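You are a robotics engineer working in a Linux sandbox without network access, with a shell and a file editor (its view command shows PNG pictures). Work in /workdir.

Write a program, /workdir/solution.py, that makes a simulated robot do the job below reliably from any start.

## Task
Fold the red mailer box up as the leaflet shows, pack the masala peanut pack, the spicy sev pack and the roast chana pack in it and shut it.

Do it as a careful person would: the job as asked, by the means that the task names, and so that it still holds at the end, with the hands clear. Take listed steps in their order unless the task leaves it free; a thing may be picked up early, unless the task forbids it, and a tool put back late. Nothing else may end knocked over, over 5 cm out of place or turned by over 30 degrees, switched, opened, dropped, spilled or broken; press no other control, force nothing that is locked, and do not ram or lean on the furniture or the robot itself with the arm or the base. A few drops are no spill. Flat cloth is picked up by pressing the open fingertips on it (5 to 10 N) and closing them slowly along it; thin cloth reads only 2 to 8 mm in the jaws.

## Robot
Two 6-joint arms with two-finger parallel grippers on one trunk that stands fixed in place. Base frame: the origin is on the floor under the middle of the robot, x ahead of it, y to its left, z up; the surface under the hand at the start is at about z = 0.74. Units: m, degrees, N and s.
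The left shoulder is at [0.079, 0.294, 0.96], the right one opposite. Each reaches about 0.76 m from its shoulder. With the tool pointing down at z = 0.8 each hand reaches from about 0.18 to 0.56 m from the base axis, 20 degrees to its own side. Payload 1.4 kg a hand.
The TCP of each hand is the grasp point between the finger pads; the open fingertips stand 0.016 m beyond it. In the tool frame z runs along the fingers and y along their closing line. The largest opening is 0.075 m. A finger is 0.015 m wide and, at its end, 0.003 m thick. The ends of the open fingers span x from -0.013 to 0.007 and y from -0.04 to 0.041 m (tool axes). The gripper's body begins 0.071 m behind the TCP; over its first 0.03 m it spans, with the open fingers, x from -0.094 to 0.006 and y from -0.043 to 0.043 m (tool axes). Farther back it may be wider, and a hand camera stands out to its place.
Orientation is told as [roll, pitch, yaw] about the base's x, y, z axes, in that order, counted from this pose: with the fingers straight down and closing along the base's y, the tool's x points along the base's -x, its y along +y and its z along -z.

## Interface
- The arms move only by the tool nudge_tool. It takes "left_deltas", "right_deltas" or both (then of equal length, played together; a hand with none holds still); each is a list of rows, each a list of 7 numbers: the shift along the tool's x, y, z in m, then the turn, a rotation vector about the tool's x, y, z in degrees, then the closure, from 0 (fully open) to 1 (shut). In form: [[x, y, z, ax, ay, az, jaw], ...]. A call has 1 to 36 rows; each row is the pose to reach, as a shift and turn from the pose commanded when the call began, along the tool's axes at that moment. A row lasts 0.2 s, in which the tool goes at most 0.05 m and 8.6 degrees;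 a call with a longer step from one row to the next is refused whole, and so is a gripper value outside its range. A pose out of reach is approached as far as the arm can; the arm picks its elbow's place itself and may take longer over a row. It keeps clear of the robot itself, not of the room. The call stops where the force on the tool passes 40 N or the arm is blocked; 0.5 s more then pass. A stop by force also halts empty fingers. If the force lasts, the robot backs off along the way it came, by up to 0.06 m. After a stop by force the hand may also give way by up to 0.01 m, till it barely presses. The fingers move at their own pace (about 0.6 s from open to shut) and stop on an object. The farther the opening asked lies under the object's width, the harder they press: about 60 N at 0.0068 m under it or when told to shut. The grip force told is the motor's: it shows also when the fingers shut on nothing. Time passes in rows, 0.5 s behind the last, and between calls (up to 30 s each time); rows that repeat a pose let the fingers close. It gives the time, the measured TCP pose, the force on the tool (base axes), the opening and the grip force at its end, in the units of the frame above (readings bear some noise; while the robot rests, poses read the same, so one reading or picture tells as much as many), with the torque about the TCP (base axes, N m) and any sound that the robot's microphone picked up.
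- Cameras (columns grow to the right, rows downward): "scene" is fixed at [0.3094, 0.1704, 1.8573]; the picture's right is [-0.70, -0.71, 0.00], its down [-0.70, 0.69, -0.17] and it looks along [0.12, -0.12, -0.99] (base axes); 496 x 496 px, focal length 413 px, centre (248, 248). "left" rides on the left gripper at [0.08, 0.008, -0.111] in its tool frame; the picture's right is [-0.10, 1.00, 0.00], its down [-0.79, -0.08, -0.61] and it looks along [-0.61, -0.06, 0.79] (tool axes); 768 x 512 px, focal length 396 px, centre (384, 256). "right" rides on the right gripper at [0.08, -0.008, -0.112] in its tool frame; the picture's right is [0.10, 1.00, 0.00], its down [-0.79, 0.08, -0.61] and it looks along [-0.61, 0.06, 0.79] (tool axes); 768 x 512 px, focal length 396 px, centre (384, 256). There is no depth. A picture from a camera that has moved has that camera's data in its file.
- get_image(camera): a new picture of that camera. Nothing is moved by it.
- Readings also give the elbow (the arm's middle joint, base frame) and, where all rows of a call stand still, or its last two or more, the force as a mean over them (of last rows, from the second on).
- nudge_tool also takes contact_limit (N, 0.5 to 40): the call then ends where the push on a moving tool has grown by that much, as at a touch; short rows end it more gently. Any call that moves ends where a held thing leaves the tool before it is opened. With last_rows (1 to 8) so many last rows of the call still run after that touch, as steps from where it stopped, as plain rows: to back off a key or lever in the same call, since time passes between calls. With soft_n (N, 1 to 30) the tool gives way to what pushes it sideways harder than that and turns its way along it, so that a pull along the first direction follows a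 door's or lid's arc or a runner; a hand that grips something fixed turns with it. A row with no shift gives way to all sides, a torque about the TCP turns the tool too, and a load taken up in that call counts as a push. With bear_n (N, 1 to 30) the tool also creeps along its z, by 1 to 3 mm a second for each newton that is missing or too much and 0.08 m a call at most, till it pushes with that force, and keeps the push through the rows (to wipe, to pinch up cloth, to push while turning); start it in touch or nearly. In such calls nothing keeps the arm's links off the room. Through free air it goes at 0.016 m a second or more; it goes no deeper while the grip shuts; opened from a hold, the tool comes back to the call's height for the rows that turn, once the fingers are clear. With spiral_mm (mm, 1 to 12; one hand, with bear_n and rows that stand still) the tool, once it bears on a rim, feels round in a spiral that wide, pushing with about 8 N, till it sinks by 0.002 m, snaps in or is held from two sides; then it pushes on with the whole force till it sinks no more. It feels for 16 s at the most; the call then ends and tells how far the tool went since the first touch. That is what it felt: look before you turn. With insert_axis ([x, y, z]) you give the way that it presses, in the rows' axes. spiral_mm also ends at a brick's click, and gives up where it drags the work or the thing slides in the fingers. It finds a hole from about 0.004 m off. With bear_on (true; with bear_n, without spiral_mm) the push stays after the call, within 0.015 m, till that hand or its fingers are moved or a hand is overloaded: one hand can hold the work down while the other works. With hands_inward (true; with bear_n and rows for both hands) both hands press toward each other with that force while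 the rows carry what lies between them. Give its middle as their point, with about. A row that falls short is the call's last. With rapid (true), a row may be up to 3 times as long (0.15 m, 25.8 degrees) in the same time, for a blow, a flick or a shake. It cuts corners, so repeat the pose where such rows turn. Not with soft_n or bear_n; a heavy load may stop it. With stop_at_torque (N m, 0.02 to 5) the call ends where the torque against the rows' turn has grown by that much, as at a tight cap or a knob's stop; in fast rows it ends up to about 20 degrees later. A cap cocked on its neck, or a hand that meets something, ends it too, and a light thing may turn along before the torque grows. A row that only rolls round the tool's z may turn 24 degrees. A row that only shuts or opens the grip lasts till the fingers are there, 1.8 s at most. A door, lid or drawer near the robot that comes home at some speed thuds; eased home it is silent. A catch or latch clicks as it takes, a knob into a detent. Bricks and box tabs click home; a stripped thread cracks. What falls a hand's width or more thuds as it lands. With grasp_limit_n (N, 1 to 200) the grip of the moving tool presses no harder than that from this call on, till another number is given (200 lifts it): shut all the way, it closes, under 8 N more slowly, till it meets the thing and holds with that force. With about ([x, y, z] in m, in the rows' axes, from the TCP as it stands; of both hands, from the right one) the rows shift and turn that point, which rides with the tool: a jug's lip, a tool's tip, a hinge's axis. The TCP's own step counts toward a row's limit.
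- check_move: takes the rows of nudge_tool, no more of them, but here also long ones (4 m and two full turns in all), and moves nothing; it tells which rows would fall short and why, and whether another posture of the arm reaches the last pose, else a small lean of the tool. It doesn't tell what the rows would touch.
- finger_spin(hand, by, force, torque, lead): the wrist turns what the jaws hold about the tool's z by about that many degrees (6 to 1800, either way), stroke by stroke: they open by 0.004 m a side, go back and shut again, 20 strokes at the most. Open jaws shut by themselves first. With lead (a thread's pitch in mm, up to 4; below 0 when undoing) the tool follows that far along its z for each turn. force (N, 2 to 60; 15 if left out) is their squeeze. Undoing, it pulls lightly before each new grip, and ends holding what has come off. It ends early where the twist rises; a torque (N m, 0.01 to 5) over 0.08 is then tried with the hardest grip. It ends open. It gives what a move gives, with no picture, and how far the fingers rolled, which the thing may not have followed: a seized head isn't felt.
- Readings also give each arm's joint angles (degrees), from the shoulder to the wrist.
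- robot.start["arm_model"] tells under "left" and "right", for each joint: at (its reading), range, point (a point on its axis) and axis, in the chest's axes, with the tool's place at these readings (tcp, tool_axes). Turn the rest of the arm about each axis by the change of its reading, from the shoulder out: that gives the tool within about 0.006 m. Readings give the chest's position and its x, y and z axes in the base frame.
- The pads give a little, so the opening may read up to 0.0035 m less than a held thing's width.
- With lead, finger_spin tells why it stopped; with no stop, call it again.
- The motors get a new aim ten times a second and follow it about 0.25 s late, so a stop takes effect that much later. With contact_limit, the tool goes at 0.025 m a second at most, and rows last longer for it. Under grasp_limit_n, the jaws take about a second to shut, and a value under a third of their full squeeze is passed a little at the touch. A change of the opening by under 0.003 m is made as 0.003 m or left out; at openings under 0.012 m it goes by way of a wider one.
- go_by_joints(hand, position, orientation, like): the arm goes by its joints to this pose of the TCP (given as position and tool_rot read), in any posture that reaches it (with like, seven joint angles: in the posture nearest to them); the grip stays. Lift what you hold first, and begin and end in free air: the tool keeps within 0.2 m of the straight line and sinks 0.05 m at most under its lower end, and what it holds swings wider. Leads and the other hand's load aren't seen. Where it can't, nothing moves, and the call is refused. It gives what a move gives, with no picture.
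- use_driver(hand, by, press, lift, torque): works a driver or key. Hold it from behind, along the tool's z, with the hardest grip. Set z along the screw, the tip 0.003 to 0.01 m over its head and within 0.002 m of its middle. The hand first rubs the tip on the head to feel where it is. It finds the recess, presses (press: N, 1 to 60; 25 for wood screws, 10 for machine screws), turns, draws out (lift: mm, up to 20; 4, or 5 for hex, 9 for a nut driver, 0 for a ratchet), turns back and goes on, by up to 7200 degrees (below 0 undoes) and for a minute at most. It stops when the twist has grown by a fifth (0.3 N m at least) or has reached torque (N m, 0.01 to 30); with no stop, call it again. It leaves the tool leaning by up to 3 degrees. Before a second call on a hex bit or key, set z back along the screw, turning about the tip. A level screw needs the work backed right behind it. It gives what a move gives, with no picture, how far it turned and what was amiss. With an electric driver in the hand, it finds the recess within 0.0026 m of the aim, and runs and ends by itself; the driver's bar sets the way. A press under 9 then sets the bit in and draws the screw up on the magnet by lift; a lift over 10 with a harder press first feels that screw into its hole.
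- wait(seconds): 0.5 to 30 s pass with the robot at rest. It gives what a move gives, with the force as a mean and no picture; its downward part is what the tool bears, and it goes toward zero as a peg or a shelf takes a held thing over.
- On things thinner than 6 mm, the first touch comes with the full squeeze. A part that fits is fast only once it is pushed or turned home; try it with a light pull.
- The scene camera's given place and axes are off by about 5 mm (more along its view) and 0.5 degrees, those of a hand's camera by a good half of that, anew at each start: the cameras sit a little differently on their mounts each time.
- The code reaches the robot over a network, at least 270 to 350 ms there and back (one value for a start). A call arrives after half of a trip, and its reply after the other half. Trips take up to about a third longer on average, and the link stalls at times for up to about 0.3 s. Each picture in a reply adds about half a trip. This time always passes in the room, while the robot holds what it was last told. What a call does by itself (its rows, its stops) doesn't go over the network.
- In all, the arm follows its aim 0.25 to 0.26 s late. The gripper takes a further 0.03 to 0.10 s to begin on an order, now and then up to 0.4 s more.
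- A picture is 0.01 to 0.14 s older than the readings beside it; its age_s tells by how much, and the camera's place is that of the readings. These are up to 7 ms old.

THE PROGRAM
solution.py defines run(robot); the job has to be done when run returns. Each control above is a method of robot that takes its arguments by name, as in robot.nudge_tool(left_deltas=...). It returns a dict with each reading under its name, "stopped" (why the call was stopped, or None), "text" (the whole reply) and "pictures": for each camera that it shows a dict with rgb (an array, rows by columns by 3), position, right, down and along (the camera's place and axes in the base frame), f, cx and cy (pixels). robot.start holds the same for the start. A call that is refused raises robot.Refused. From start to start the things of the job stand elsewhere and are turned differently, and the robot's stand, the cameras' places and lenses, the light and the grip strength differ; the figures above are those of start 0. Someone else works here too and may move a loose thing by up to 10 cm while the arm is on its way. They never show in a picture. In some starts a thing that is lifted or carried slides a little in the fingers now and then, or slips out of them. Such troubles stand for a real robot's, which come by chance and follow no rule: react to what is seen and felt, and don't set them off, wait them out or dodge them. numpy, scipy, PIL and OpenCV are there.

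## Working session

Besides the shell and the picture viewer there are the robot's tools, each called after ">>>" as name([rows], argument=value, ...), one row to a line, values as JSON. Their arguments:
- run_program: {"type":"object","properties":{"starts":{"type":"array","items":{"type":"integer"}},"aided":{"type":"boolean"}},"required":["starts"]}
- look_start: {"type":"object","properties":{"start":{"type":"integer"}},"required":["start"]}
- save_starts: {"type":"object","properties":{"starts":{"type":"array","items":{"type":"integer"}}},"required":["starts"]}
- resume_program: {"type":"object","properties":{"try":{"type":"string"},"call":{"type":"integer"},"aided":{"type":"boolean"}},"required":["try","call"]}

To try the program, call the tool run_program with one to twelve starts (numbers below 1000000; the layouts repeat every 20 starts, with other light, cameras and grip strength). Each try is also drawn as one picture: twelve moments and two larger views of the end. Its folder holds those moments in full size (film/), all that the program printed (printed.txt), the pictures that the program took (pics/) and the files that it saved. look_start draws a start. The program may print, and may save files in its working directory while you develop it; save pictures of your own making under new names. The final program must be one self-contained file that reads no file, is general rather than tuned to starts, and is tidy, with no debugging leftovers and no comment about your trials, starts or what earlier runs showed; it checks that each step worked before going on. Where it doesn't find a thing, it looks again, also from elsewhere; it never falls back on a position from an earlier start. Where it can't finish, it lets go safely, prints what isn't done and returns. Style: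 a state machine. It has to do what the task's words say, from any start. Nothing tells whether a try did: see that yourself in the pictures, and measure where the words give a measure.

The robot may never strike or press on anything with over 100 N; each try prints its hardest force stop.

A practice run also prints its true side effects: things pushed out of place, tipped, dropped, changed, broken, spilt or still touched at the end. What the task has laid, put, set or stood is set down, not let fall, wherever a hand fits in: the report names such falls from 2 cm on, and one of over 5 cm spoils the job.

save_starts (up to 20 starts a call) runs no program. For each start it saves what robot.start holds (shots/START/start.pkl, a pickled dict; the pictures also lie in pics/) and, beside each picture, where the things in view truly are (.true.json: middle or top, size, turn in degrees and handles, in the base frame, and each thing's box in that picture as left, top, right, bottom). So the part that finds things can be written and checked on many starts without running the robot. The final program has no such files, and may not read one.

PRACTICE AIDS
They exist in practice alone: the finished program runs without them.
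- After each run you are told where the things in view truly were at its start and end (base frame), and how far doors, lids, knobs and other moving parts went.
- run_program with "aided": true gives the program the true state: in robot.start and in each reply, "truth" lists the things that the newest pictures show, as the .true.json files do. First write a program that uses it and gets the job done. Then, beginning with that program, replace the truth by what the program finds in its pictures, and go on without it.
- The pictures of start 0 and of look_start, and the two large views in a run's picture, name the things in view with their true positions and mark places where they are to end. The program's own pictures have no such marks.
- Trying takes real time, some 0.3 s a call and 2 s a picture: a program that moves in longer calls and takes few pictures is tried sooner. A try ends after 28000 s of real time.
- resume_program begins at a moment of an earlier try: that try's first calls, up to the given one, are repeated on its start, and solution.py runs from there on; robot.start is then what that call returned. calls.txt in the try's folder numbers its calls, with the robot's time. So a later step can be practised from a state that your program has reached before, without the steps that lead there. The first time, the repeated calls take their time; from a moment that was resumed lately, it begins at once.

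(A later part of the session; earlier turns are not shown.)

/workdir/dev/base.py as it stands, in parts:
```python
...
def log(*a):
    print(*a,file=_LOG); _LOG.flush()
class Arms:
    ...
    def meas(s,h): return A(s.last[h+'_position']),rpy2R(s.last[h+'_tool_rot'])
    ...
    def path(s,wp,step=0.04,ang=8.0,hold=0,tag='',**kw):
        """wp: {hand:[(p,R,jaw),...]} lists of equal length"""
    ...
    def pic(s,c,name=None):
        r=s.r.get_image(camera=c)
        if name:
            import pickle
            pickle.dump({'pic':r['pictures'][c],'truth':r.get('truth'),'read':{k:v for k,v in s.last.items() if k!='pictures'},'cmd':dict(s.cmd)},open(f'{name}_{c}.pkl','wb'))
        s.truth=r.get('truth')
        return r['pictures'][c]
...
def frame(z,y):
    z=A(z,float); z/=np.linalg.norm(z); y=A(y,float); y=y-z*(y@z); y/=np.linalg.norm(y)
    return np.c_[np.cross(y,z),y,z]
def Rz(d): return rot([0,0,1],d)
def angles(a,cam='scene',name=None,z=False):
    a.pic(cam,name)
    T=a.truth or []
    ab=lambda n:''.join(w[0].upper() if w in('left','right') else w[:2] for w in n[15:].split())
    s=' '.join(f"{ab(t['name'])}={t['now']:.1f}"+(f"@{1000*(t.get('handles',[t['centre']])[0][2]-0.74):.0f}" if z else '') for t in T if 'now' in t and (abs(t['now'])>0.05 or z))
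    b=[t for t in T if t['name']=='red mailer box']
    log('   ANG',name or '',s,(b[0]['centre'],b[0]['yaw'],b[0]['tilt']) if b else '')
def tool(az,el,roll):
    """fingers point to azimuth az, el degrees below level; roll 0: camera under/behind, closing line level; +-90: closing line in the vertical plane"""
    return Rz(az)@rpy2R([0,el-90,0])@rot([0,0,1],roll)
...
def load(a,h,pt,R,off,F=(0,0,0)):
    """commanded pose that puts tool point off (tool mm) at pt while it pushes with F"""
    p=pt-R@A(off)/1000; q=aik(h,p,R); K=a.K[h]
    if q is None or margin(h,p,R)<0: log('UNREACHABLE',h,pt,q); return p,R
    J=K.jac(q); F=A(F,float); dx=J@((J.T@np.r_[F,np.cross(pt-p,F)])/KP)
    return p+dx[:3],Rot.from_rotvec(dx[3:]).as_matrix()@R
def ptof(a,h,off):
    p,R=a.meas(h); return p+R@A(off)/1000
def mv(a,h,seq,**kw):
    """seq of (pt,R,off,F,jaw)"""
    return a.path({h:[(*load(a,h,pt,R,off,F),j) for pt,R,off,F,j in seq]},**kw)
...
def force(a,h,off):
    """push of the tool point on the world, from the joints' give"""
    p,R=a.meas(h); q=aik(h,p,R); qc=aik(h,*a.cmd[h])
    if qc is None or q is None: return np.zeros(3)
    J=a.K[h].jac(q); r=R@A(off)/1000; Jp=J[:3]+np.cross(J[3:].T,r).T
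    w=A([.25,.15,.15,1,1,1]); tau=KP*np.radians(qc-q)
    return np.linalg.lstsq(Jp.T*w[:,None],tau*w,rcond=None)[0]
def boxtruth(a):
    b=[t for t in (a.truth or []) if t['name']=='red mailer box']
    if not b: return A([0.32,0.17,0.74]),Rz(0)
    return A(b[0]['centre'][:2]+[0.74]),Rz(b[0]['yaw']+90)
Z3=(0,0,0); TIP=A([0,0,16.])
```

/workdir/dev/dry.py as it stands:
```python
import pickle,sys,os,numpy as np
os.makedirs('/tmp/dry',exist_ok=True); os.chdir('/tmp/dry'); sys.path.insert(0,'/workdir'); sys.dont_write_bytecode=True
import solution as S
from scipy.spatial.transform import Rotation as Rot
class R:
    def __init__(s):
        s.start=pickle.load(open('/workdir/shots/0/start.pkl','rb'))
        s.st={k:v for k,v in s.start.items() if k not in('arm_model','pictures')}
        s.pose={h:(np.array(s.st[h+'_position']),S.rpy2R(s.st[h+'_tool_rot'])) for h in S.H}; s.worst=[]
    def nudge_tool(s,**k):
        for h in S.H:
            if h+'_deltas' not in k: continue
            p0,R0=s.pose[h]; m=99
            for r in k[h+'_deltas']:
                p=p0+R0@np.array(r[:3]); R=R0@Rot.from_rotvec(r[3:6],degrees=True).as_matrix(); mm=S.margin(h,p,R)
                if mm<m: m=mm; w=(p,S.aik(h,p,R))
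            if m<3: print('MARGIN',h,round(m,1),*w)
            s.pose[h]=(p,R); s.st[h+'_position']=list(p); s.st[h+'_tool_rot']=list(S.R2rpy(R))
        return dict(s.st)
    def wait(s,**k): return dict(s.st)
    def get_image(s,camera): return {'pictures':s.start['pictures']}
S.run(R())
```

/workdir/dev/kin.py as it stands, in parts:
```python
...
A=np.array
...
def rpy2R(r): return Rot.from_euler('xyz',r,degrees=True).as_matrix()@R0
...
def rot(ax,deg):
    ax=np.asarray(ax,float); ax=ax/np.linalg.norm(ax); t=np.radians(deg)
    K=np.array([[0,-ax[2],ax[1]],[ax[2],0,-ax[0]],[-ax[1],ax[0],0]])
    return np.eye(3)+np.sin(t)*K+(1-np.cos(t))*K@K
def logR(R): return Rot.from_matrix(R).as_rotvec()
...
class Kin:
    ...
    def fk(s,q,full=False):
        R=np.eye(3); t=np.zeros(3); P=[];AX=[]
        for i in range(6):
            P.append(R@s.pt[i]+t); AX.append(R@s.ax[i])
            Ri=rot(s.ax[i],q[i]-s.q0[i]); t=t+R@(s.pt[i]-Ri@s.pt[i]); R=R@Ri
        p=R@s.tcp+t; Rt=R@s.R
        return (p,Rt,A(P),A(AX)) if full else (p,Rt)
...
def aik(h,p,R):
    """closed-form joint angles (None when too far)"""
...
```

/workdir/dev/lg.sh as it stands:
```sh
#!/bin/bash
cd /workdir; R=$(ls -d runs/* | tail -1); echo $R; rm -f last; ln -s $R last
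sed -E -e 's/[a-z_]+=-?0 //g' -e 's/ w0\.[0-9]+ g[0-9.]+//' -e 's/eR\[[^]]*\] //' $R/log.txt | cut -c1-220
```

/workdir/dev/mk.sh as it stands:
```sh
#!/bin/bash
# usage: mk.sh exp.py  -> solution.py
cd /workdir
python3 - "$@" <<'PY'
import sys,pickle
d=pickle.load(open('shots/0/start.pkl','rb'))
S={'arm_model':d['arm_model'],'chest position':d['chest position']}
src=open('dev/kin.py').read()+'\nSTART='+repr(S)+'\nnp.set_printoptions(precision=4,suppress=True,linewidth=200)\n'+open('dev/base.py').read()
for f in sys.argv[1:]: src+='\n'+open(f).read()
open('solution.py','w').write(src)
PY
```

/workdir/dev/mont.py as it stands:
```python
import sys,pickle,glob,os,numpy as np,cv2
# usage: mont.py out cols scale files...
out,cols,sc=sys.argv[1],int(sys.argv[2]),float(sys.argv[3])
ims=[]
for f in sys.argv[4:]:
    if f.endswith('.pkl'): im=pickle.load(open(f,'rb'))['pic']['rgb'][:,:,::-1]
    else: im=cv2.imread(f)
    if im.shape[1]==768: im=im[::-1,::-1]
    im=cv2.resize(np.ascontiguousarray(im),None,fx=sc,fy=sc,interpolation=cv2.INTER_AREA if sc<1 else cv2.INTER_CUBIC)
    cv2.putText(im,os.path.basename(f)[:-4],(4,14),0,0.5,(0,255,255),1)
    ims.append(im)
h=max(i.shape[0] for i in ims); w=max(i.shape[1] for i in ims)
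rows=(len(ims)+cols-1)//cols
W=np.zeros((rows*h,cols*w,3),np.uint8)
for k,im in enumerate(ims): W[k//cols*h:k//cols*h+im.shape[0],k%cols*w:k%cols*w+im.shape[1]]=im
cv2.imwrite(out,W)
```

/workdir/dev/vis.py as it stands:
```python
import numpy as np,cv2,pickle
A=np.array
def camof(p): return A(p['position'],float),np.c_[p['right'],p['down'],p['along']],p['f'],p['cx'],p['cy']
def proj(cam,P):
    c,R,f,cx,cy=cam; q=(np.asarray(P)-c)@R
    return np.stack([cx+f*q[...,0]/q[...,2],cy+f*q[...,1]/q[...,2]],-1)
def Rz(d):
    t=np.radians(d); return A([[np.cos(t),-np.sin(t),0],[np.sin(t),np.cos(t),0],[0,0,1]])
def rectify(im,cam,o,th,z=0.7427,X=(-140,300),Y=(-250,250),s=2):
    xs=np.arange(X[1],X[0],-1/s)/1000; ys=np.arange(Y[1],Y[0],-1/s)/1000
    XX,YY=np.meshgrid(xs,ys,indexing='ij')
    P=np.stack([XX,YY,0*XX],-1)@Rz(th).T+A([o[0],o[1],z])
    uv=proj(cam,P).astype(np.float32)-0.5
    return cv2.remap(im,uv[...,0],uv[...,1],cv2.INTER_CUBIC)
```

>>> run_program(starts=[0], aided=true)

```text
start 0: the program ran to its end; ended at 80 s after 70 calls; force stops 0; side effects: gift is still touched; picture: runs/015_start0/film.png
truly, at the start (base frame, m): red mailer box middle [0.424, 0.196, 0.741], turned -102.0 degrees; masala peanut pack middle [0.352, -0.226, 0.757], turned -77.0 degrees; red mailer box inside top [0.427, 0.195, 0.743], turned -102.0 degrees; spicy sev pack middle [0.426, -0.205, 0.757], turned -74.0 degrees; roast chana pack middle [0.499, -0.184, 0.757], turned -71.0 degrees; red mailer box front wall middle [0.337, 0.214, 0.741], turned to 0.0 degrees (shut 90.0, open 0.0); red mailer box right front ear middle [0.314, 0.101, 0.741], turned to -0.0 degrees (shut 90.0, open 0.0); red mailer box right outer wall middle [0.398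, 0.072, 0.741], turned to -0.0 degrees (shut 90.0, open 0.0); red mailer box left front ear middle [0.361, 0.326, 0.741], turned to -0.0 degrees (shut 90.0, open 0.0); red mailer box right wall top middle [0.391, 0.037, 0.741], turned to 0.0 degrees (shut 90.0, open 0.0); red mailer box back wall middle [0.511, 0.178, 0.741], turned to -0.0 degrees (shut 90.0, open 0.0); red mailer box left outer wall middle [0.449, 0.319, 0.741], turned to -0.0 degrees (shut 90.0, open 0.0); red mailer box right back ear middle [0.486, 0.065, 0.741], turned to 0.0 degrees (shut 90.0, open 0.0); red mailer box right inner wall middle [0.384, 0.003, 0.741], turned to 0.0 degrees (shut 90.0, open 0.0); red mailer box left wall top middle [0.456, 0.354, 0.741], turned to 0.0 degrees (shut 90.0, open 0.0); red mailer box left back ear middle [0.533, 0.291, 0.741], turned to 0.0 degrees (shut 90.0, open 0.0)
truly, at the end (base frame, m): red mailer box middle [0.424, 0.196, 0.741], turned -102.0 degrees; masala peanut pack middle [0.352, -0.226, 0.757], turned -77.0 degrees; red mailer box inside top [0.428, 0.195, 0.743], turned -102.0 degrees; spicy sev pack middle [0.426, -0.205, 0.757], turned -74.0 degrees; roast chana pack middle [0.499, -0.184, 0.757], turned -71.0 degrees; red mailer box left outer wall middle [0.449, 0.32, 0.742], turned to 0.0 degrees (shut 90.0, open 0.0); red mailer box front wall middle [0.337, 0.214, 0.742], turned to 0.0 degrees (shut 90.0, open 0.0); red mailer box back wall middle [0.511, 0.178, 0.741], turned to 0.0 degrees (shut 90.0, open 0.0); red mailer box right inner wall middle [0.384, 0.003, 0.744], turned to 2.2 degrees (shut 90.0, open 0.0); red mailer box left front ear middle [0.361, 0.327, 0.742], turned to 0.0 degrees (shut 90.0, open 0.0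); red mailer box left back ear middle [0.533, 0.291, 0.742], turned to 0.0 degrees (shut 90.0, open 0.0); red mailer box left wall top middle [0.457, 0.355, 0.742], turned to -0.0 degrees (shut 90.0, open 0.0); red mailer box right wall top middle [0.391, 0.038, 0.742], turned to 1.2 degrees (shut 90.0, open 0.0); red mailer box right outer wall middle [0.398, 0.073, 0.742], turned to 0.4 degrees (shut 90.0, open 0.0); red mailer box left inner wall middle [0.464, 0.389, 0.742], turned to -0.0 degrees (shut 90.0, open 0.0); red mailer box right front ear middle [0.315, 0.101, 0.742], turned to 0.0 degrees (shut 90.0, open 0.0)
truly, parts that move: red mailer box front wall turns from 90 (shut) to 0 (open) degrees: 0 at the start, 0 to 0 on the way, 0 at the end; red mailer box right front ear turns from 90 (shut) to 0 (open) degrees: -0 at the start, -0 to -0 on the way, 0 at the end; red mailer box right outer wall turns from 90 (shut) to 0 (open) degrees: -0 at the start, -0 to 5.2 on the way, 0.4 at the end; red mailer box left front ear turns from 90 (shut) to 0 (open) degrees: -0 at the start, -0 to -0 on the way, 0 at the end; red mailer box right wall top turns from 90 (shut) to 0 (open) degrees: 0 at the start, -0.3 to 16.1 on the way, 1.2 at the end; red mailer box back wall turns from 90 (shut) to 0 (open) degrees: -0 at the start, -0 to -0 on the way, 0 at the end; red mailer box left outer wall turns from 90 (shut) to 0 (open) degrees: -0 at the start, -0 to -0 on the way, 0 at the end; red mailer box right back ear turns from 90 (shut) to 0 (open) degrees: 0 at the start, 0 to 0 on the way, 0 at the end
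```

```bash
cd /workdir; dev/lg.sh | grep -v '^t'
```

```text
runs/015_start0
   surface right [ 0.377  -0.0388  0.7421]
    at [  -0.3 -228.6    2.5] F [-0.6  2.1 -2.2]
    at [  -0.5 -227.6    2.7] F [ 0.3  5.3 -3.2]
   ANG a80 Rouwa=0.1 ([0.424, 0.196, 0.741], -102.0, 0)
    at [  -0.4 -226.8    3.1] F [ 0.3  5.1 -1.3]
   ANG b80_0 Rouwa=0.1 ([0.424, 0.196, 0.741], -102.0, 0)
    at [  -0.4 -227.     3. ] F [0.3 4.8 0.3]
   ANG b80_4 Rouwa=0.1 ([0.424, 0.196, 0.741], -102.0, 0)
    at [  -0.4 -227.     4.3] F [0.2 4.6 1.4]
   ANG b80_8 Rouwa=0.4 ([0.424, 0.196, 0.741], -102.0, 0)
    at [  -0.4 -227.1    7. ] F [0.2 4.5 1.9]
   ANG b80_12 Rwato=0.2 Rouwa=1.6 ([0.424, 0.196, 0.741], -102.0, 0)
    at [  -0.4 -226.4   13.2] F [0.1 4.4 1.9]
   ANG b80_18 Rinwa=1.6 Rwato=1.9 Rouwa=2.6 ([0.424, 0.196, 0.741], -102.0, 0)
    at [  -0.5 -225.6   19.7] F [0.1 4.5 1.6]
   ANG b80_24 Rinwa=3.7 Rwato=4.0 Rouwa=3.5 ([0.424, 0.196, 0.741], -102.0, 0)
    at [  -0.1 -224.1   27.8] F [0.1 4.7 1.4]
   ANG b80_32 Rinwa=6.2 Rwato=6.5 Rouwa=4.5 ([0.424, 0.196, 0.741], -102.0, 0)
    at [  -0.2 -221.4   36.3] F [0.1 4.7 1.2]
   ANG b80_40 Rinwa=9.2 Rwato=9.6 Rouwa=5.2 ([0.424, 0.196, 0.741], -102.0, 0)
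   ANG c80 Rinwa=-0.2 Rwato=-0.3 Rouwa=0.3 ([0.424, 0.196, 0.741], -102.0, 0)
   surface right [ 0.3765 -0.0398  0.7416]
    at [  -0.1 -228.     2.4] F [-0.6  3.4 -4.2]
    at [   0.2 -227.     2.8] F [ 0.3  5.5 -3.1]
   ANG a65 Rinwa=-0.2 Rwato=-0.3 Rouwa=0.3 ([0.424, 0.196, 0.741], -102.0, 0)
    at [   0.1 -226.4    3.5] F [ 0.2  5.5 -1.6]
   ANG b65_0 Rinwa=-0.2 Rwato=-0.3 Rouwa=0.3 ([0.424, 0.196, 0.741], -102.0, 0)
    at [   0.2 -226.7    3.3] F [0.1 4.7 0.1]
   ANG b65_4 Rinwa=-0.2 Rwato=-0.3 Rouwa=0.3 ([0.424, 0.196, 0.741], -102.0, 0)
    at [   0.4 -226.6    4.1] F [0.  4.1 1.6]
   ANG b65_8 Rinwa=-0.2 Rwato=-0.3 Rouwa=0.6 ([0.424, 0.196, 0.741], -102.0, 0)
    at [   0.3 -226.4    8. ] F [0.  4.1 1.6]
   ANG b65_12 Rinwa=0.6 Rwato=0.8 Rouwa=1.4 ([0.424, 0.196, 0.741], -102.0, 0)
    at [   0.3 -225.9   13.8] F [-0.   4.1  1.6]
   ANG b65_18 Rinwa=2.4 Rwato=2.5 Rouwa=2.1 ([0.424, 0.196, 0.741], -102.0, 0)
    at [   5.  -203.9   30.9] F [-0.   1.2  1.1]
   ANG b65_24 Rwato=0.7 Rinwa=0.8 Rouwa=0.2 ([0.424, 0.196, 0.741], -102.0, 0)
   ANG c65 Rinwa=0.8 Rwato=0.7 Rouwa=0.2 ([0.424, 0.196, 0.741], -102.0, 0)
   surface right [ 0.3778 -0.0386  0.7419]
    at [  -0.9 -228.5    2.8] F [-0.4  1.8 -1.8]
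    at [  -1.3 -225.9    2.8] F [ 0.4  8.  -4.4]
   ANG a86 Rinwa=0.8 Rwato=0.7 Rouwa=0.2 ([0.424, 0.196, 0.741], -102.0, 0)
    at [  -1.4 -225.7    3.1] F [ 0.6  7.9 -2.8]
   ANG b86_0 Rinwa=0.8 Rwato=0.7 Rouwa=0.2 ([0.424, 0.196, 0.741], -102.0, 0)
    at [  -1.1 -225.5    3.1] F [ 0.6  7.8 -1.4]
   ANG b86_4 Rinwa=0.8 Rwato=0.7 Rouwa=0.2 ([0.424, 0.196, 0.741], -102.0, 0)
    at [  -1.1 -225.5    3.4] F [0.5 7.6 0.1]
   ANG b86_8 Rinwa=0.8 Rwato=0.7 Rouwa=0.2 ([0.424, 0.196, 0.741], -102.0, 0)
    at [  -1.  -225.5    3.6] F [0.5 7.4 1.5]
   ANG b86_12 Rinwa=0.8 Rwato=0.7 Rouwa=0.3 ([0.424, 0.196, 0.741], -102.0, 0)
    at [  -1.1 -225.2    7.3] F [0.5 7.3 2.3]
   ANG b86_18 Rinwa=1.1 Rwato=1.3 Rouwa=1.6 ([0.424, 0.196, 0.741], -102.0, 0)
    at [  -0.9 -224.6   16.2] F [0.3 7.3 1.4]
   ANG b86_24 Rinwa=4.4 Rwato=4.6 Rouwa=2.1 ([0.424, 0.196, 0.741], -102.0, 0)
    at [  -1.  -222.2   23.9] F [0.4 7.4 1.4]
   ANG b86_32 Rinwa=9.3 Rwato=9.3 Rouwa=1.0 ([0.424, 0.196, 0.741], -102.0, 0)
    at [  -0.6 -216.2   36.3] F [0.3 7.1 0.1]
   ANG b86_40 Rinwa=17.0 Rwato=16.1 ([0.424, 0.196, 0.741], -102.0, 0)
   ANG c86 Rinwa=2.2 Rwato=1.2 Rouwa=0.4 ([0.424, 0.196, 0.741], -102.0, 0)
```

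```bash
cd /workdir
ls runs/00[2-9]*/*.pkl | head -60; python3 dev/mont.py /tmp/m.png 2 0.8 runs/015_start0/b80_40_right.pkl runs/015_start0/c86_right.pkl runs/014_start0/p0_right.pkl runs/014_start0/s180_right.pkl
```

```text
runs/003_start0/blank0_left.pkl
runs/003_start0/blank1_left.pkl
runs/003_start0/blank2_left.pkl
runs/003_start0/blank3_left.pkl
runs/003_start0/blank4_left.pkl
runs/003_start0/blank5_left.pkl
runs/003_start0/g0_left.pkl
runs/003_start0/g1_left.pkl
runs/003_start0/g2_left.pkl
runs/003_start0/g3_left.pkl
runs/003_start0/g4_left.pkl
runs/003_start0/g5_left.pkl
runs/003_start0/g6_left.pkl
runs/003_start0/leaf1_left.pkl
runs/003_start0/leaf2_left.pkl
runs/003_start0/leaf3_left.pkl
runs/003_start0/leaf4_left.pkl
runs/003_start0/s_scene.pkl
runs/004_start0/c0_left.pkl
runs/004_start0/c1_left.pkl
runs/004_start0/c2_left.pkl
runs/004_start0/c3_left.pkl
runs/004_start0/c4_left.pkl
runs/004_start0/o0_left.pkl
runs/004_start0/o1_left.pkl
runs/004_start0/o2_left.pkl
runs/004_start0/o3_left.pkl
runs/004_start0/o4_left.pkl
runs/005_start0/a0_left.pkl
runs/005_start0/a30_left.pkl
runs/005_start0/a40_left.pkl
runs/005_start0/a45_left.pkl
runs/005_start0/a50_left.pkl
runs/005_start0/a55_left.pkl
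runs/005_start0/b15_left.pkl
runs/005_start0/b30_left.pkl
runs/005_start0/b50_left.pkl
runs/005_start0/b5_left.pkl
runs/006_start0/a0_right.pkl
runs/006_start0/a1_right.pkl
runs/006_start0/b130_90_right.pkl
runs/006_start0/b150_120_right.pkl
runs/006_start0/b170_70_right.pkl
runs/006_start0/b195_50_right.pkl
runs/006_start0/b208_30_right.pkl
runs/006_start0/b213_15_right.pkl
runs/006_start0/b215_5_right.pkl
runs/006_start0/b250_120_right.pkl
runs/006_start0/b50_100_right.pkl
runs/006_start0/b90_100_right.pkl
runs/006_start0/rec.pkl
runs/006_start0/s_scene.pkl
runs/007_start0/a0_right.pkl
runs/007_start0/a1_right.pkl
runs/007_start0/b130_90_right.pkl
runs/007_start0/b150_120_right.pkl
runs/007_start0/b170_70_right.pkl
runs/007_start0/b195_50_right.pkl
runs/007_start0/b208_30_right.pkl
runs/007_start0/b213_15_right.pkl
```

View /tmp/m.png

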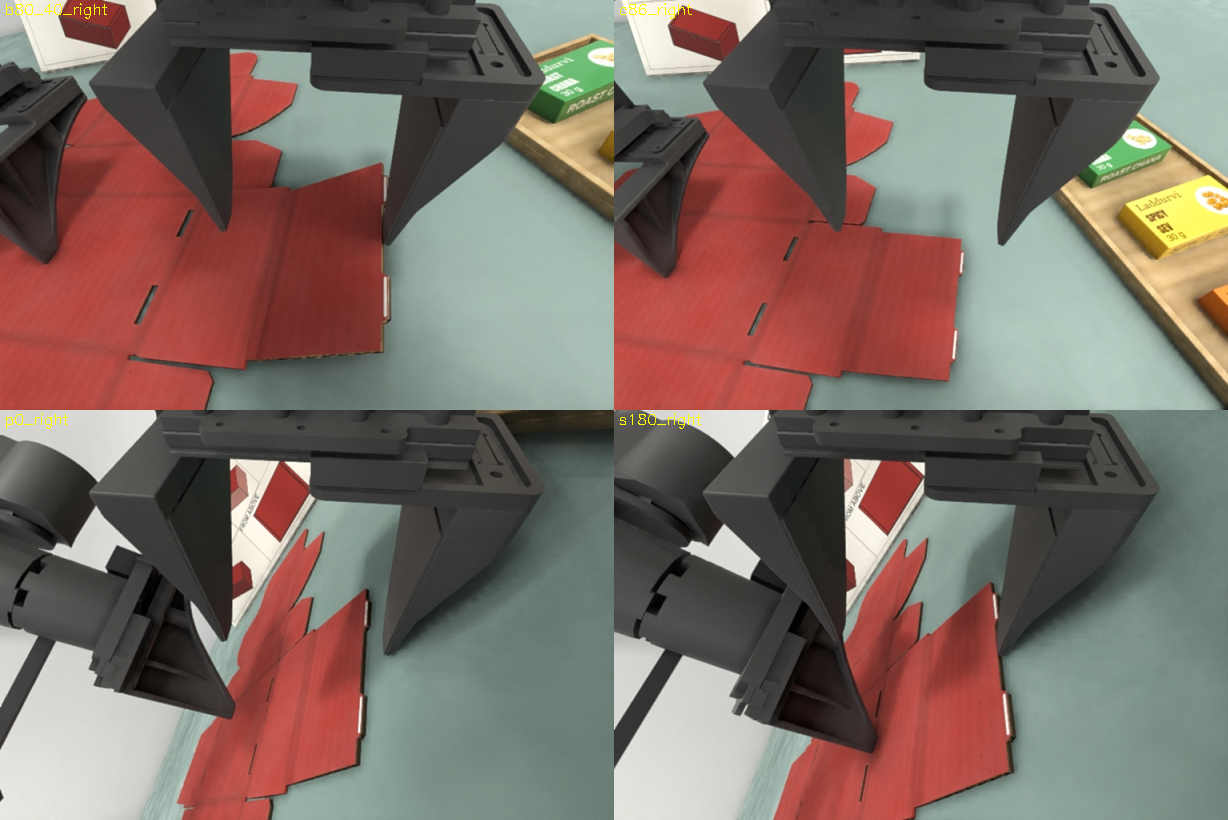

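```bash
cd /workdir; cat > dev/ov.py <<'E'
import sys,pickle,numpy as np,cv2
sys.path.insert(0,'dev')
from kin import *
from vis import camof,proj
fs=sys.argv[1:]
ims=[]
for f in fs:
    d=pickle.load(open(f,'rb')); im=d['pic']['rgb'][:,:,::-1].copy(); cam=camof(d['pic'])
    p=A(d['read']['right_position']); R=rpy2R(d['read']['right_tool_rot']); w=d['read']['right_grip_width']*500
    im=cv2.resize(im,None,fx=2,fy=2,interpolation=cv2.INTER_CUBIC)
    def L(P,c):
        uv=proj(cam,p+A(P,float)@R.T/1000)*2
        cv2.polylines(im,[uv.astype(np.int32)],False,c,1,cv2.LINE_AA)
    for s in (1,-1):
        L([(6,s*w,16),(-5,s*w,16),(-94,s*w,-58),(6,s*w,-58),(6,s*w,16)],(0,255,255))
        L([(6,s*(w+2.5),16),(6,s*(w+6),-12),(6,s*(w+24),-45),(6,s*(w+24),-58)],(0,255,0))
    for z in (-58,-71,-85,-101):
        L([(6,43,z),(6,-43,z),(-94,-43,z),(-94,43,z),(6,43,z)],(255,128,0))
    t=np.linspace(0,6.3,20)
    for z in (-101,-140,-166): L(np.c_[-44+29*np.cos(t),29*np.sin(t),z+0*t],(255,0,255))
    L([(80,-8,-111),(6,0,-111)],(0,0,255))
    c=proj(cam,p+R@A([-0.02,0,-0.08]))*2
    M=np.float32([[1,0,400-c[0]],[0,1,400-c[1]]]); ims.append(cv2.resize(cv2.warpAffine(im,M,(800,800)),(520,520),interpolation=cv2.INTER_AREA))
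while len(ims)%3: ims.append(ims[0]*0)
cv2.imwrite('/tmp/m.png',np.vstack([np.hstack(ims[i:i+3]) for i in range(0,len(ims),3)]))
E
python3 dev/ov.py runs/004_start0/{c0,c2,c4,o0,o2,o4}_left.pkl
```

```text
(no output)
```

View /tmp/m.png

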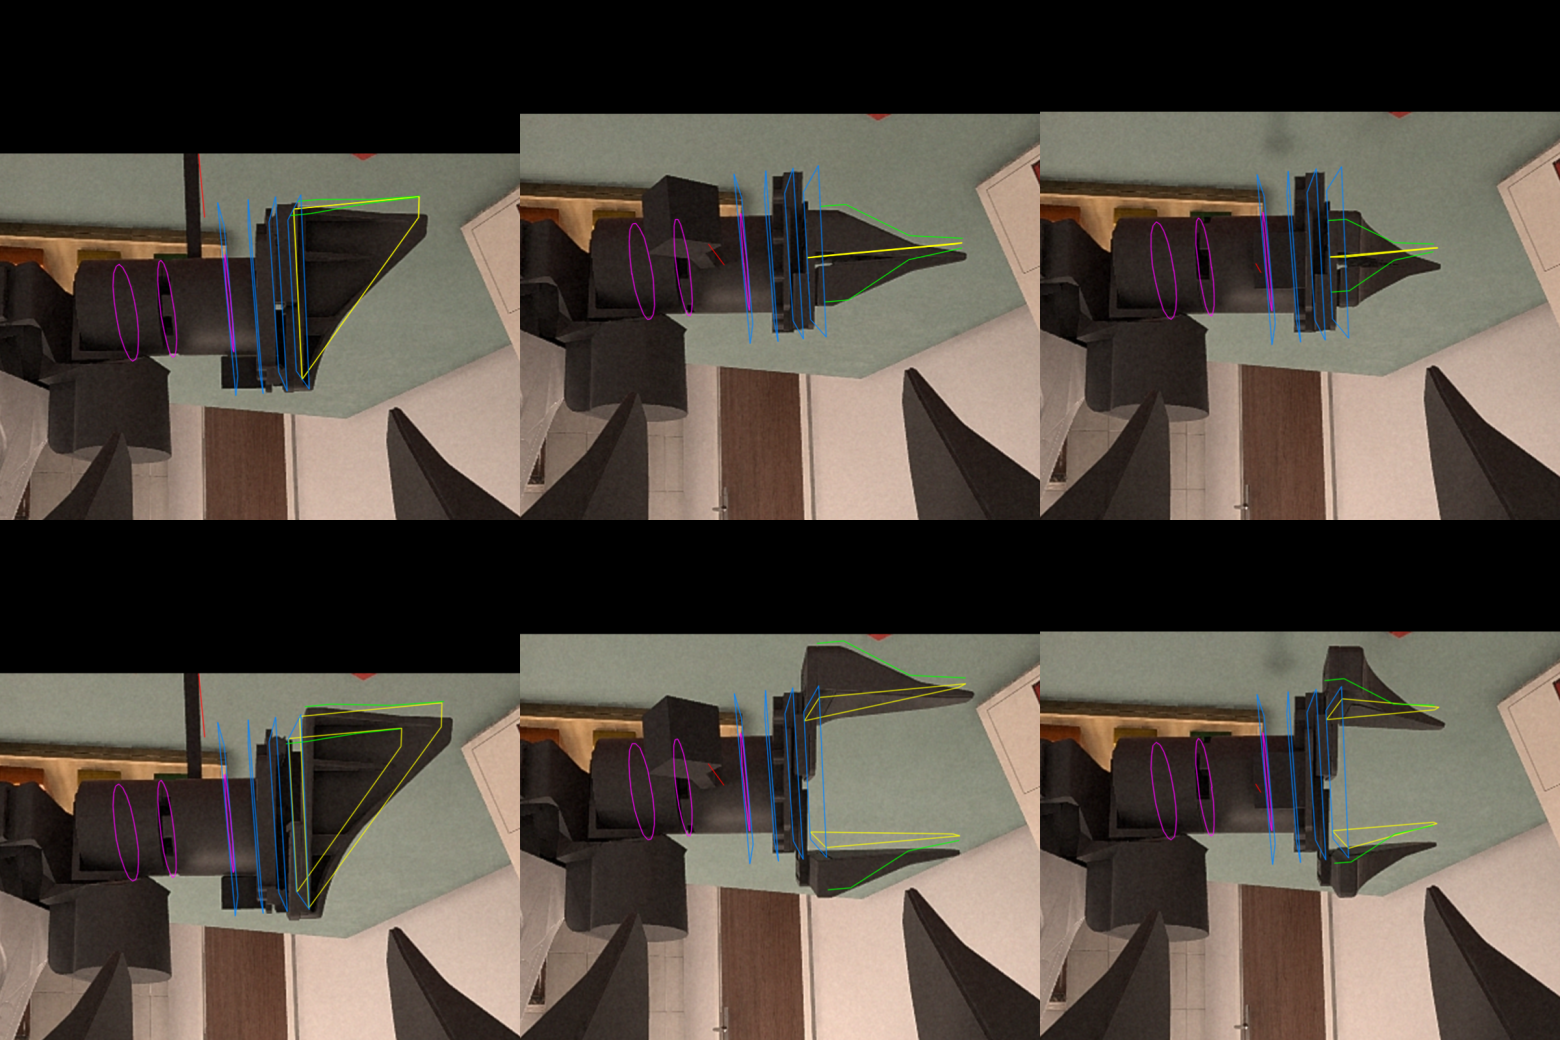

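```bash
cd /workdir; head -8 runs/012_start0/log.txt | cut -c1-200; python3 - <<'E'
import json,glob,numpy as np
for s in range(20):
    T={}
    for f in glob.glob(f'shots/{s}/pics/*.true.json'):
        d=json.load(open(f)); d=d if isinstance(d,list) else d.get('things',d)
        for t in d: T[t['name']]=t
    b=T.get('red mailer box'); t=T.get('pack tray') or T.get('spicy sev pack')
    oth=[(k,v.get('centre'),v.get('yaw'),v.get('size')) for k,v in T.items() if not k.startswith('red') and 'pack' not in k]
    if t:
        a=np.radians(t['yaw']+90); u=np.array([np.cos(a),np.sin(a)]); v=np.array([-u[1],u[0]]); c=np.array(t['centre'][:2])
        cs=[np.round(c+k*0.125*u+0.065*v,3).tolist() for k in (-1,1)]
    print(s,b and (b['centre'][:2],b['yaw']+90),t and (t['centre'][:2],t['yaw']+90,cs),oth)
E
python3 -c "import matplotlib; print(matplotlib.__version__)"
```

```text
t1.8  l p[0.4503 0.221  0.7878] e[-0.2 -0.1  2.3] eR[-0.2 -0.1  0.1] F[-1.1, -1.0, 0.2] w0.075 g0.0
t3.8  l p[0.4507 0.2205 0.7607] e[15.7 -3.8 16.8] eR[-0.7 -3.4 -0.1] F[-1.1, -0.5, 7.1] w0.0749 g0.0
t6.8  l p[0.3591 0.1994 0.7616] e[30.9 -5.  11.6] eR[-0.7 -6.4 -0.3] F[2.3, -0.1, 6.3] w0.075 g0.1
t8.2  l p[0.3567 0.1995 0.7603] e[ 45.5 -10.7  21.5] eR[-1.7 -9.5 -0.3] F[1.9, 1.3, 12.2] w0.075 g0.0
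   ANG front_wall=0 back_wall=-0 left_outer_wall=0 left_front_ear=0 left_back_ear=0 right_outer_wall=-0 left_wall_top=0 right_front_ear=0 right_back_ear=0 right_wall_top=0 left_inner_wall=0 ([0.368, 0
t13.7  r p[0.2341 0.0648 0.8383] e[0. 0. 0.] eR[0. 0. 0.] F[0.3, -2.0, 0.7] w0.0 g40.0
    {'right hand out of reach, approached as far as the arm can': "row 21 (row 21: the arm would meet the robot's body; short by 0.038 m and 6.0 degrees)"}
   ANG front_wall=0 back_wall=-0 right_front_ear=0 left_outer_wall=0 left_front_ear=0 left_back_ear=0 right_outer_wall=-0 left_wall_top=0 right_back_ear=0 right_wall_top=0 right_inner_wall=-0 ([0.368,
0 ([0.424, 0.196], -12.0) ([0.426, -0.205], 16.0, [[0.288, -0.177], [0.528, -0.108]]) []
1 ([0.403, 0.151], -13.0) ([0.436, -0.165], -6.0, [[0.318, -0.087], [0.567, -0.113]]) []
2 ([0.372, 0.15], 28.0) ([0.432, -0.159], 15.0, [[0.294, -0.129], [0.536, -0.064]]) []
3 ([0.425, 0.205], -26.0) ([0.46, -0.194], 27.0, [[0.319, -0.193], [0.542, -0.079]]) []
4 ([0.435, 0.221], 34.0) ([0.474, -0.187], 23.0, [[0.334, -0.176], [0.564, -0.078]]) []
5 ([0.392, 0.181], 34.0) ([0.407, -0.203], -12.0, [[0.298, -0.113], [0.543, -0.165]]) []
6 ([0.41, 0.152], -13.0) ([0.453, -0.156], 0.0, [[0.328, -0.091], [0.578, -0.091]]) []
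7 ([0.391, 0.178], 18.0) ([0.401, -0.184], -24.0, [[0.313, -0.074], [0.542, -0.175]]) []
8 ([0.362, 0.205], 18.0) ([0.433, -0.19], -4.0, [[0.313, -0.116], [0.562, -0.134]]) []
9 ([0.394, 0.195], 13.0) ([0.422, -0.155], 14.0, [[0.285, -0.122], [0.528, -0.062]]) []
10 ([0.404, 0.214], -33.0) ([0.407, -0.191], 11.0, [[0.272, -0.151], [0.517, -0.103]]) []
11 ([0.419, 0.224], 26.0) ([0.436, -0.162], -12.0, [[0.327, -0.072], [0.572, -0.124]]) []
12 ([0.399, 0.177], 13.0) ([0.403, -0.147], -7.0, [[0.287, -0.067], [0.535, -0.098]]) []
13 ([0.375, 0.12], 4.0) ([0.45, -0.18], 12.0, [[0.314, -0.142], [0.559, -0.09]]) []
14 ([0.382, 0.169], -14.0) ([0.417, -0.188], -8.0, [[0.302, -0.106], [0.55, -0.141]]) []
15 ([0.425, 0.201], -28.0) ([0.411, -0.158], 6.0, [[0.28, -0.106], [0.529, -0.08]]) []
16 ([0.371, 0.198], -27.0) ([0.437, -0.166], -25.0, [[0.351, -0.054], [0.578, -0.16]]) []
17 ([0.422, 0.131], -28.0) ([0.451, -0.193], -6.0, [[0.333, -0.115], [0.582, -0.141]]) []
18 ([0.363, 0.115], 19.0) ([0.438, -0.185], 4.0, [[0.309, -0.129], [0.558, -0.111]]) []
19 ([0.428, 0.128], 0.0) ([0.426, -0.171], 4.0, [[0.297, -0.115], [0.546, -0.097]]) []Traceback (most recent call last):
  File "<string>", line 1, in <module>
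    import matplotlib; print(matplotlib.__version__)
    ^^^^^^^^^^^^^^^^^
ModuleNotFoundError: No module named 'matplotlib'
```

```bash
cd /workdir; cat > dev/box.py <<'E'
# ---------------------------------------------------------------- the box (mm; X to the lid, Y to the left)
CARD=2.7
def _both(half): return half+[(x,-y) for x,y in half[::-1]]
def _panels():
    notch=[(-121.6+10*np.sin(t),10*np.cos(t)) for t in np.linspace(0,1.3,4)]
    corner=[(264+25*np.sin(t),52+25*np.cos(t)) for t in np.linspace(0,np.pi/2,5)]
    P={'base':(None,None,_both([(-56.4,93.2),(56.4,93.2)])),
       'front':('base',(0,-56.4),_both([(-56.4,89.8),(-121.6,89.8)]+notch)),
       'back':('base',(0,56.4),_both([(56.4,89.8),(121.7,89.8)])),
       'lid':('back',(0,121.7),_both([(121.7,81.6),(230.7,81.6)])),
       'tuck':('lid',(0,230.7),_both([(230.7,77)]+corner))}
    ear=[(60,89.8),(60,139),(63,142),(104,142),(117.3,118),(119.5,89.8)]
    wing=[(123,81.6),(127,100),(136,114),(150,126),(170,137),(203,137),(222,81.6)]
    for s,n in ((1,'L'),(-1,'R')):
        m=lambda poly,k=1:[(k*x,s*y) for x,y in poly]
        P['fear'+n]=('front',(1,s*89.8),m(ear,-1))
        P['bear'+n]=('back',(1,s*89.8),m(ear))
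        P['wing'+n]=('lid',(1,s*81.6),m(wing))
        P['outer'+n]=('base',(1,s*93.2),m([(-58.2,93.2),(-58.2,158.3),(58.2,158.3),(58.2,93.2)]))
        P['top'+n]=('outer'+n,(1,s*158.3),m([(-54,158.3),(-54,165.3),(54,165.3),(54,158.3)]))
        P['inner'+n]=('top'+n,(1,s*165.3),m([(-54,165.3),(-51,228.3),(51,228.3),(54,165.3)]))
    return P
PANELS=_panels()
def fold(angles):
    """For each panel the turn and shift that take its flat coordinates to the box frame."""
    T={'base':(np.eye(3),np.zeros(3))}
    for name,(parent,hinge,_) in PANELS.items():
        if parent:
            out=np.eye(3)[hinge[0]]*np.sign(hinge[1]); at=out*abs(hinge[1])+[0,0,CARD/2]
            R=rot(np.cross(out,[0,0,1]),angles.get(name,0)); Rp,tp=T[parent]
            T[name]=(Rp@R,tp+Rp@(at-R@at))
    return T
def spot(angles,name,x,y,z=0):
    R,t=fold(angles)[name]; return R@A([x,y,z])+t
E
cat > dev/geo.py <<'E'
"""offline clearance model and preview"""
import sys,pickle,numpy as np,cv2
sys.path.insert(0,'/workdir/dev')
exec(open('/workdir/dev/kin.py').read()); exec(open('/workdir/dev/box.py').read())
_d=pickle.load(open('/workdir/shots/0/start.pkl','rb')); KIN={h:Kin(_d,h) for h in('left','right')}
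def boxpts(x,y,z,s=10):
    g=np.meshgrid(*[np.linspace(a,b,max(2,int(abs(b-a)/s)+1)) for a,b in(x,y,z)],indexing='ij'); P=np.stack(g,-1).reshape(-1,3)
    return P[np.isin(P[:,0],x)|np.isin(P[:,1],y)|np.isin(P[:,2],z)]
def cyl(a,b,r,s=12):
    a=A(a,float);b=A(b,float);d=b-a;L=np.linalg.norm(d);d/=L;u=np.cross(d,[.3,.5,.8]);u/=np.linalg.norm(u);v=np.cross(d,u)
    return A([a+d*l+r*(u*np.cos(t)+v*np.sin(t)) for l in np.linspace(0,L,max(2,int(L/s)+1)) for t in np.linspace(0,2*np.pi,max(5,int(6.3*r/s)),endpoint=False)])
def _finger():
    P=[]
    for z in np.linspace(16,-58,20):
        lo=np.interp(-z,[-16,58],[-5,-94]); t=np.interp(-z,[-16,45,58],[2.5,24,24])
        for x in np.linspace(lo,6,max(3,int((6-lo)/4))): P+=[(x,0,z),(x,t,z)]
        for y in np.linspace(0,t,max(2,int(t/4)))[1:-1]: P+=[(lo,y,z),(6,y,z)]
    return A(P)
FING=_finger()
BODY=np.vstack([boxpts((-94,6),(-43,43),(-85,-58),7),cyl((-44,0,-85),(-44,0,-195),29),boxpts((-94,-70),(-15,15),(-105,-85))])
def hand(h,jaw):
    w=37.5*(1-jaw); cy=8 if h=='left' else -8
    cam=np.vstack([boxpts((68,100),(cy-15,cy+15),(-132,-103),7),cyl((-15,0,-120),(80,cy,-120),6)])
    return {'tip':np.vstack([FING*[1,s,1]+[0,s*w,0] for s in(1,-1)]),'body':BODY,'cam':cam}
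def armpts(h,p,R,jaw):
    """world mm"""
    out={k:p*1000+v@R.T for k,v in hand(h,jaw).items()}
    q=aik(h,p,R)
    if q is not None:
        _,_,P,AX=KIN[h].fk(q,True); P=P*1000
        W=p*1000+R@A([-44,0,-166]); n=AX[1]; base=A([60,300 if h=='left' else -300,960.])
        on=lambda i:P[i]-n*((P[i]-base)@n)
        sh,el,w4=on(1),on(2),on(3)
        ax5=AX[4]*np.sign(AX[4]@(-np.cross(n,W-w4))*np.sign(np.cross(A([0,0,1.]),sh-base)@n)*-1)
        out['wrist']=np.vstack([cyl(W+ax5*30,W+ax5*85,29),cyl(w4-n*35,w4+n*35,33),cyl(w4,W+ax5*55,22)])
        out['arm']=np.vstack([cyl(el,w4,38,18),cyl(sh,el,38,18)])
    return out
def pdist(P,poly):
    poly=A(poly,float); a=poly; b=np.roll(poly,-1,0); d=b-a
    t=np.clip(((P[:,None]-a)*d).sum(-1)/np.maximum((d*d).sum(-1),1e-9),0,1); D=np.linalg.norm(P[:,None]-a-t[...,None]*d,axis=-1).min(1)
    c=((a[:,1]>P[:,1:2])!=(b[:,1]>P[:,1:2]))&(P[:,:1]<a[:,0]+(P[:,1:2]-a[:,1])*d[:,0]/np.where(d[:,1]==0,1e-9,d[:,1]))
    return np.where(c.sum(1)%2==1,0,D)
def clear(pts,O,th,ang,lim=12):
    """list of (distance, part, panel) below lim; tip parts are split into end and finger"""
    B=rot([0,0,1],th); T=fold(ang); res=[]
    for k,P in pts.items():
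        Q=(P-A(O)*1000)@B
        if Q[:,2].min()<lim: res.append((round(Q[:,2].min(),1),k,'table'))
        for n,(R,t) in T.items():
            L=(Q-t)@R; m=np.abs(L[:,2]-1.35)<lim+2
            if not m.any(): continue
            d=np.hypot(pdist(L[m,:2],PANELS[n][2]),np.maximum(np.abs(L[m,2]-1.35)-1.35,0))
            if d.min()<lim:
                kk=k
                if k=='tip': kk='f%d'%(16-np.tile(FING[:,2],2)[m][d<d.min()+1].min())
                res.append((round(d.min(),1),kk,n))
    return sorted(res)
def armgap(a,b):
    from scipy.spatial import cKDTree
    best=(999,)
    for k,P in a.items():
        t=cKDTree(P)
        for l,Q in b.items(): best=min(best,(round(t.query(Q)[0].min()),k,l))
    return best
def chest(pts):
    P=np.vstack(list(v for k,v in pts.items() if k!='arm'))
    return round(np.hypot(np.maximum(P[:,0]-165,0),np.maximum(np.abs(P[:,2]-900)-20,0)).min())
def preview(O,th,ang,arms,az=200,el=30,S=400,sc=0.75,label=''):
    B=rot([0,0,1],th); v=A([np.cos(np.radians(az))*np.cos(np.radians(el)),np.sin(np.radians(az))*np.cos(np.radians(el)),np.sin(np.radians(el))])
    r=np.cross([0,0,1],v); r/=np.linalg.norm(r); u=np.cross(v,r); c=A(O)*1000+[0,0,90]
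    pr=lambda P:np.c_[S/2+sc*(P-c)@r,S/2-sc*(P-c)@u]
    im=np.full((S,S,3),(170,185,150),np.uint8); items=[]
    for n,(R,t) in fold(ang).items():
        P=(np.c_[A(PANELS[n][2]),np.full(len(PANELS[n][2]),1.35)]@R.T+t)@B.T+A(O)*1000
        nn=B@R[:,2]; g=0.55+0.45*abs(nn@A([.3,.4,.86])); items.append((P.mean(0)@v-(500 if P[:,2].max()<750 else 0),P,(50*g,50*g,220*g)))
    for i,pts in enumerate(arms):
        for k,P in pts.items():
            for p in P: items.append((p@v,p,{'tip':(0,0,0),'cam':(0,160,220)}.get(k,(200,80,0) if i else (90,90,90))))
    for _,P,col in sorted(items,key=lambda x:x[0]):
        if P.ndim==1: cv2.circle(im,tuple(int(x) for x in pr(P[None])[0]),1,col,-1)
        else:
            uv=pr(P).astype(np.int32); cv2.fillPoly(im,[uv],col); cv2.polylines(im,[uv],True,(20,20,90),1)
    cv2.putText(im,label,(3,12),0,0.4,(0,0,0),1); return im
E
python3 dev/mont.py /tmp/m.png 2 1 runs/003_start0/leaf2_left.pkl runs/003_start0/leaf3_left.pkl
```

```text
(no output)
```

View /tmp/m.png

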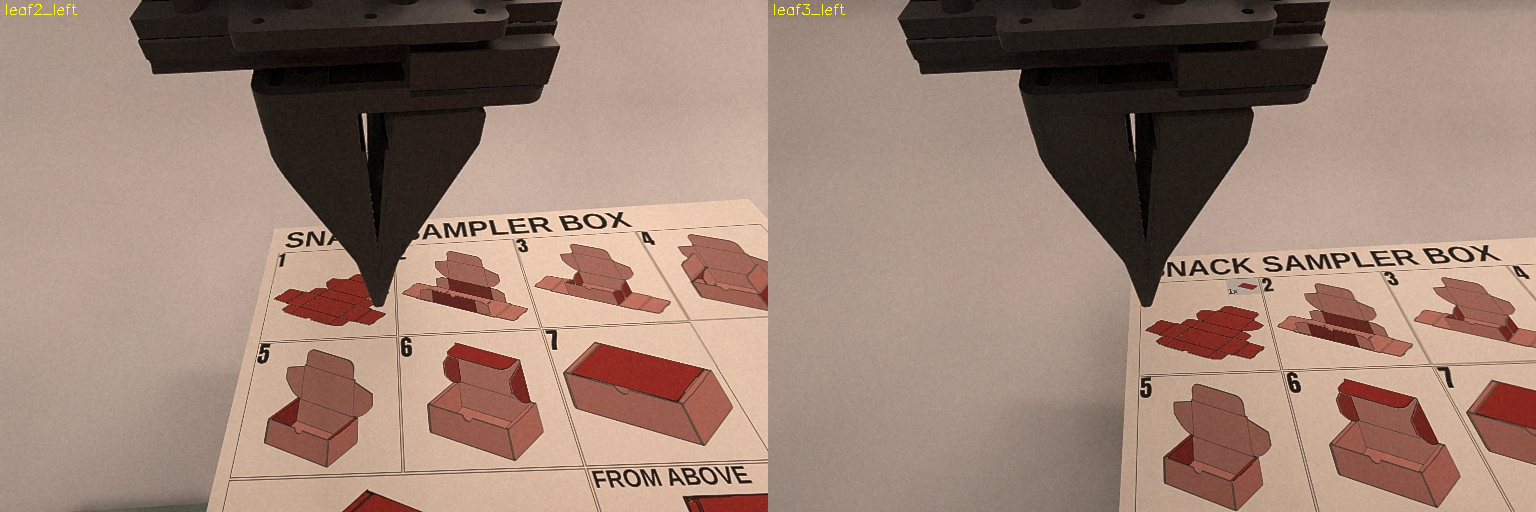

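```bash
cd /workdir; cat > dev/e9.py <<'E'
def run(robot):
    a=Arms(robot)
    O=A([0.424,0.196,0.74]); B=Rz(-11.7)
    def P(x,y,z): return O+B@A([x,y,z])/1000
    for N,el,jaw,d,dth in ((12,90,0,(-0.04,0,0),0),(12,90,0,(0,0,0),25),(5,90,0,(0.04,0,0),0),(20,90,0,(-0.04,0,0),0),(12,70,0,(0.04,0,0),0),(12,90,1,(-0.04,0,0),0)):
        R=B@tool(0,el,0); p=P(0,0,3)
        mv(a,'left',[(P(0,0,25),R,TIP,Z3,jaw)])
        mv(a,'left',[(p,R,TIP,Z3,jaw),(p,R,TIP,(0,0,-N),jaw)],step=0.01)
        p0=ptof(a,'left',TIP); R0_=a.meas('left')[1]
        d=A(d); f=0.35*N*d/max(1e-9,np.linalg.norm(d))
        mv(a,'left',[(p+d,Rz(dth)@R,TIP,f+A([0,0,-N]),jaw)],step=0.01,ang=3)
        p1=ptof(a,'left',TIP); rv=np.degrees(logR(a.meas('left')[1]@R0_.T)); F=force(a,'left',TIP)
        mv(a,'left',[(p1,Rz(rv[2])@R,TIP,Z3,jaw),(p1+[0,0,0.025],Rz(rv[2])@R,TIP,Z3,jaw)],step=0.02)
        a.pic('left'); O1,B1=boxtruth(a)
        log('N',N,el,jaw,'hand',np.round(1000*(p1-p0),1),np.round(rv,1),'box',np.round(1000*(O1-O),1),np.round(np.degrees(logR(B1@B.T)),1),'F',np.round(F,1))
        O,B=O1,B1
E
dev/mk.sh dev/e9.py; python3 dev/dry.py | head
```

```text
(no output)
```

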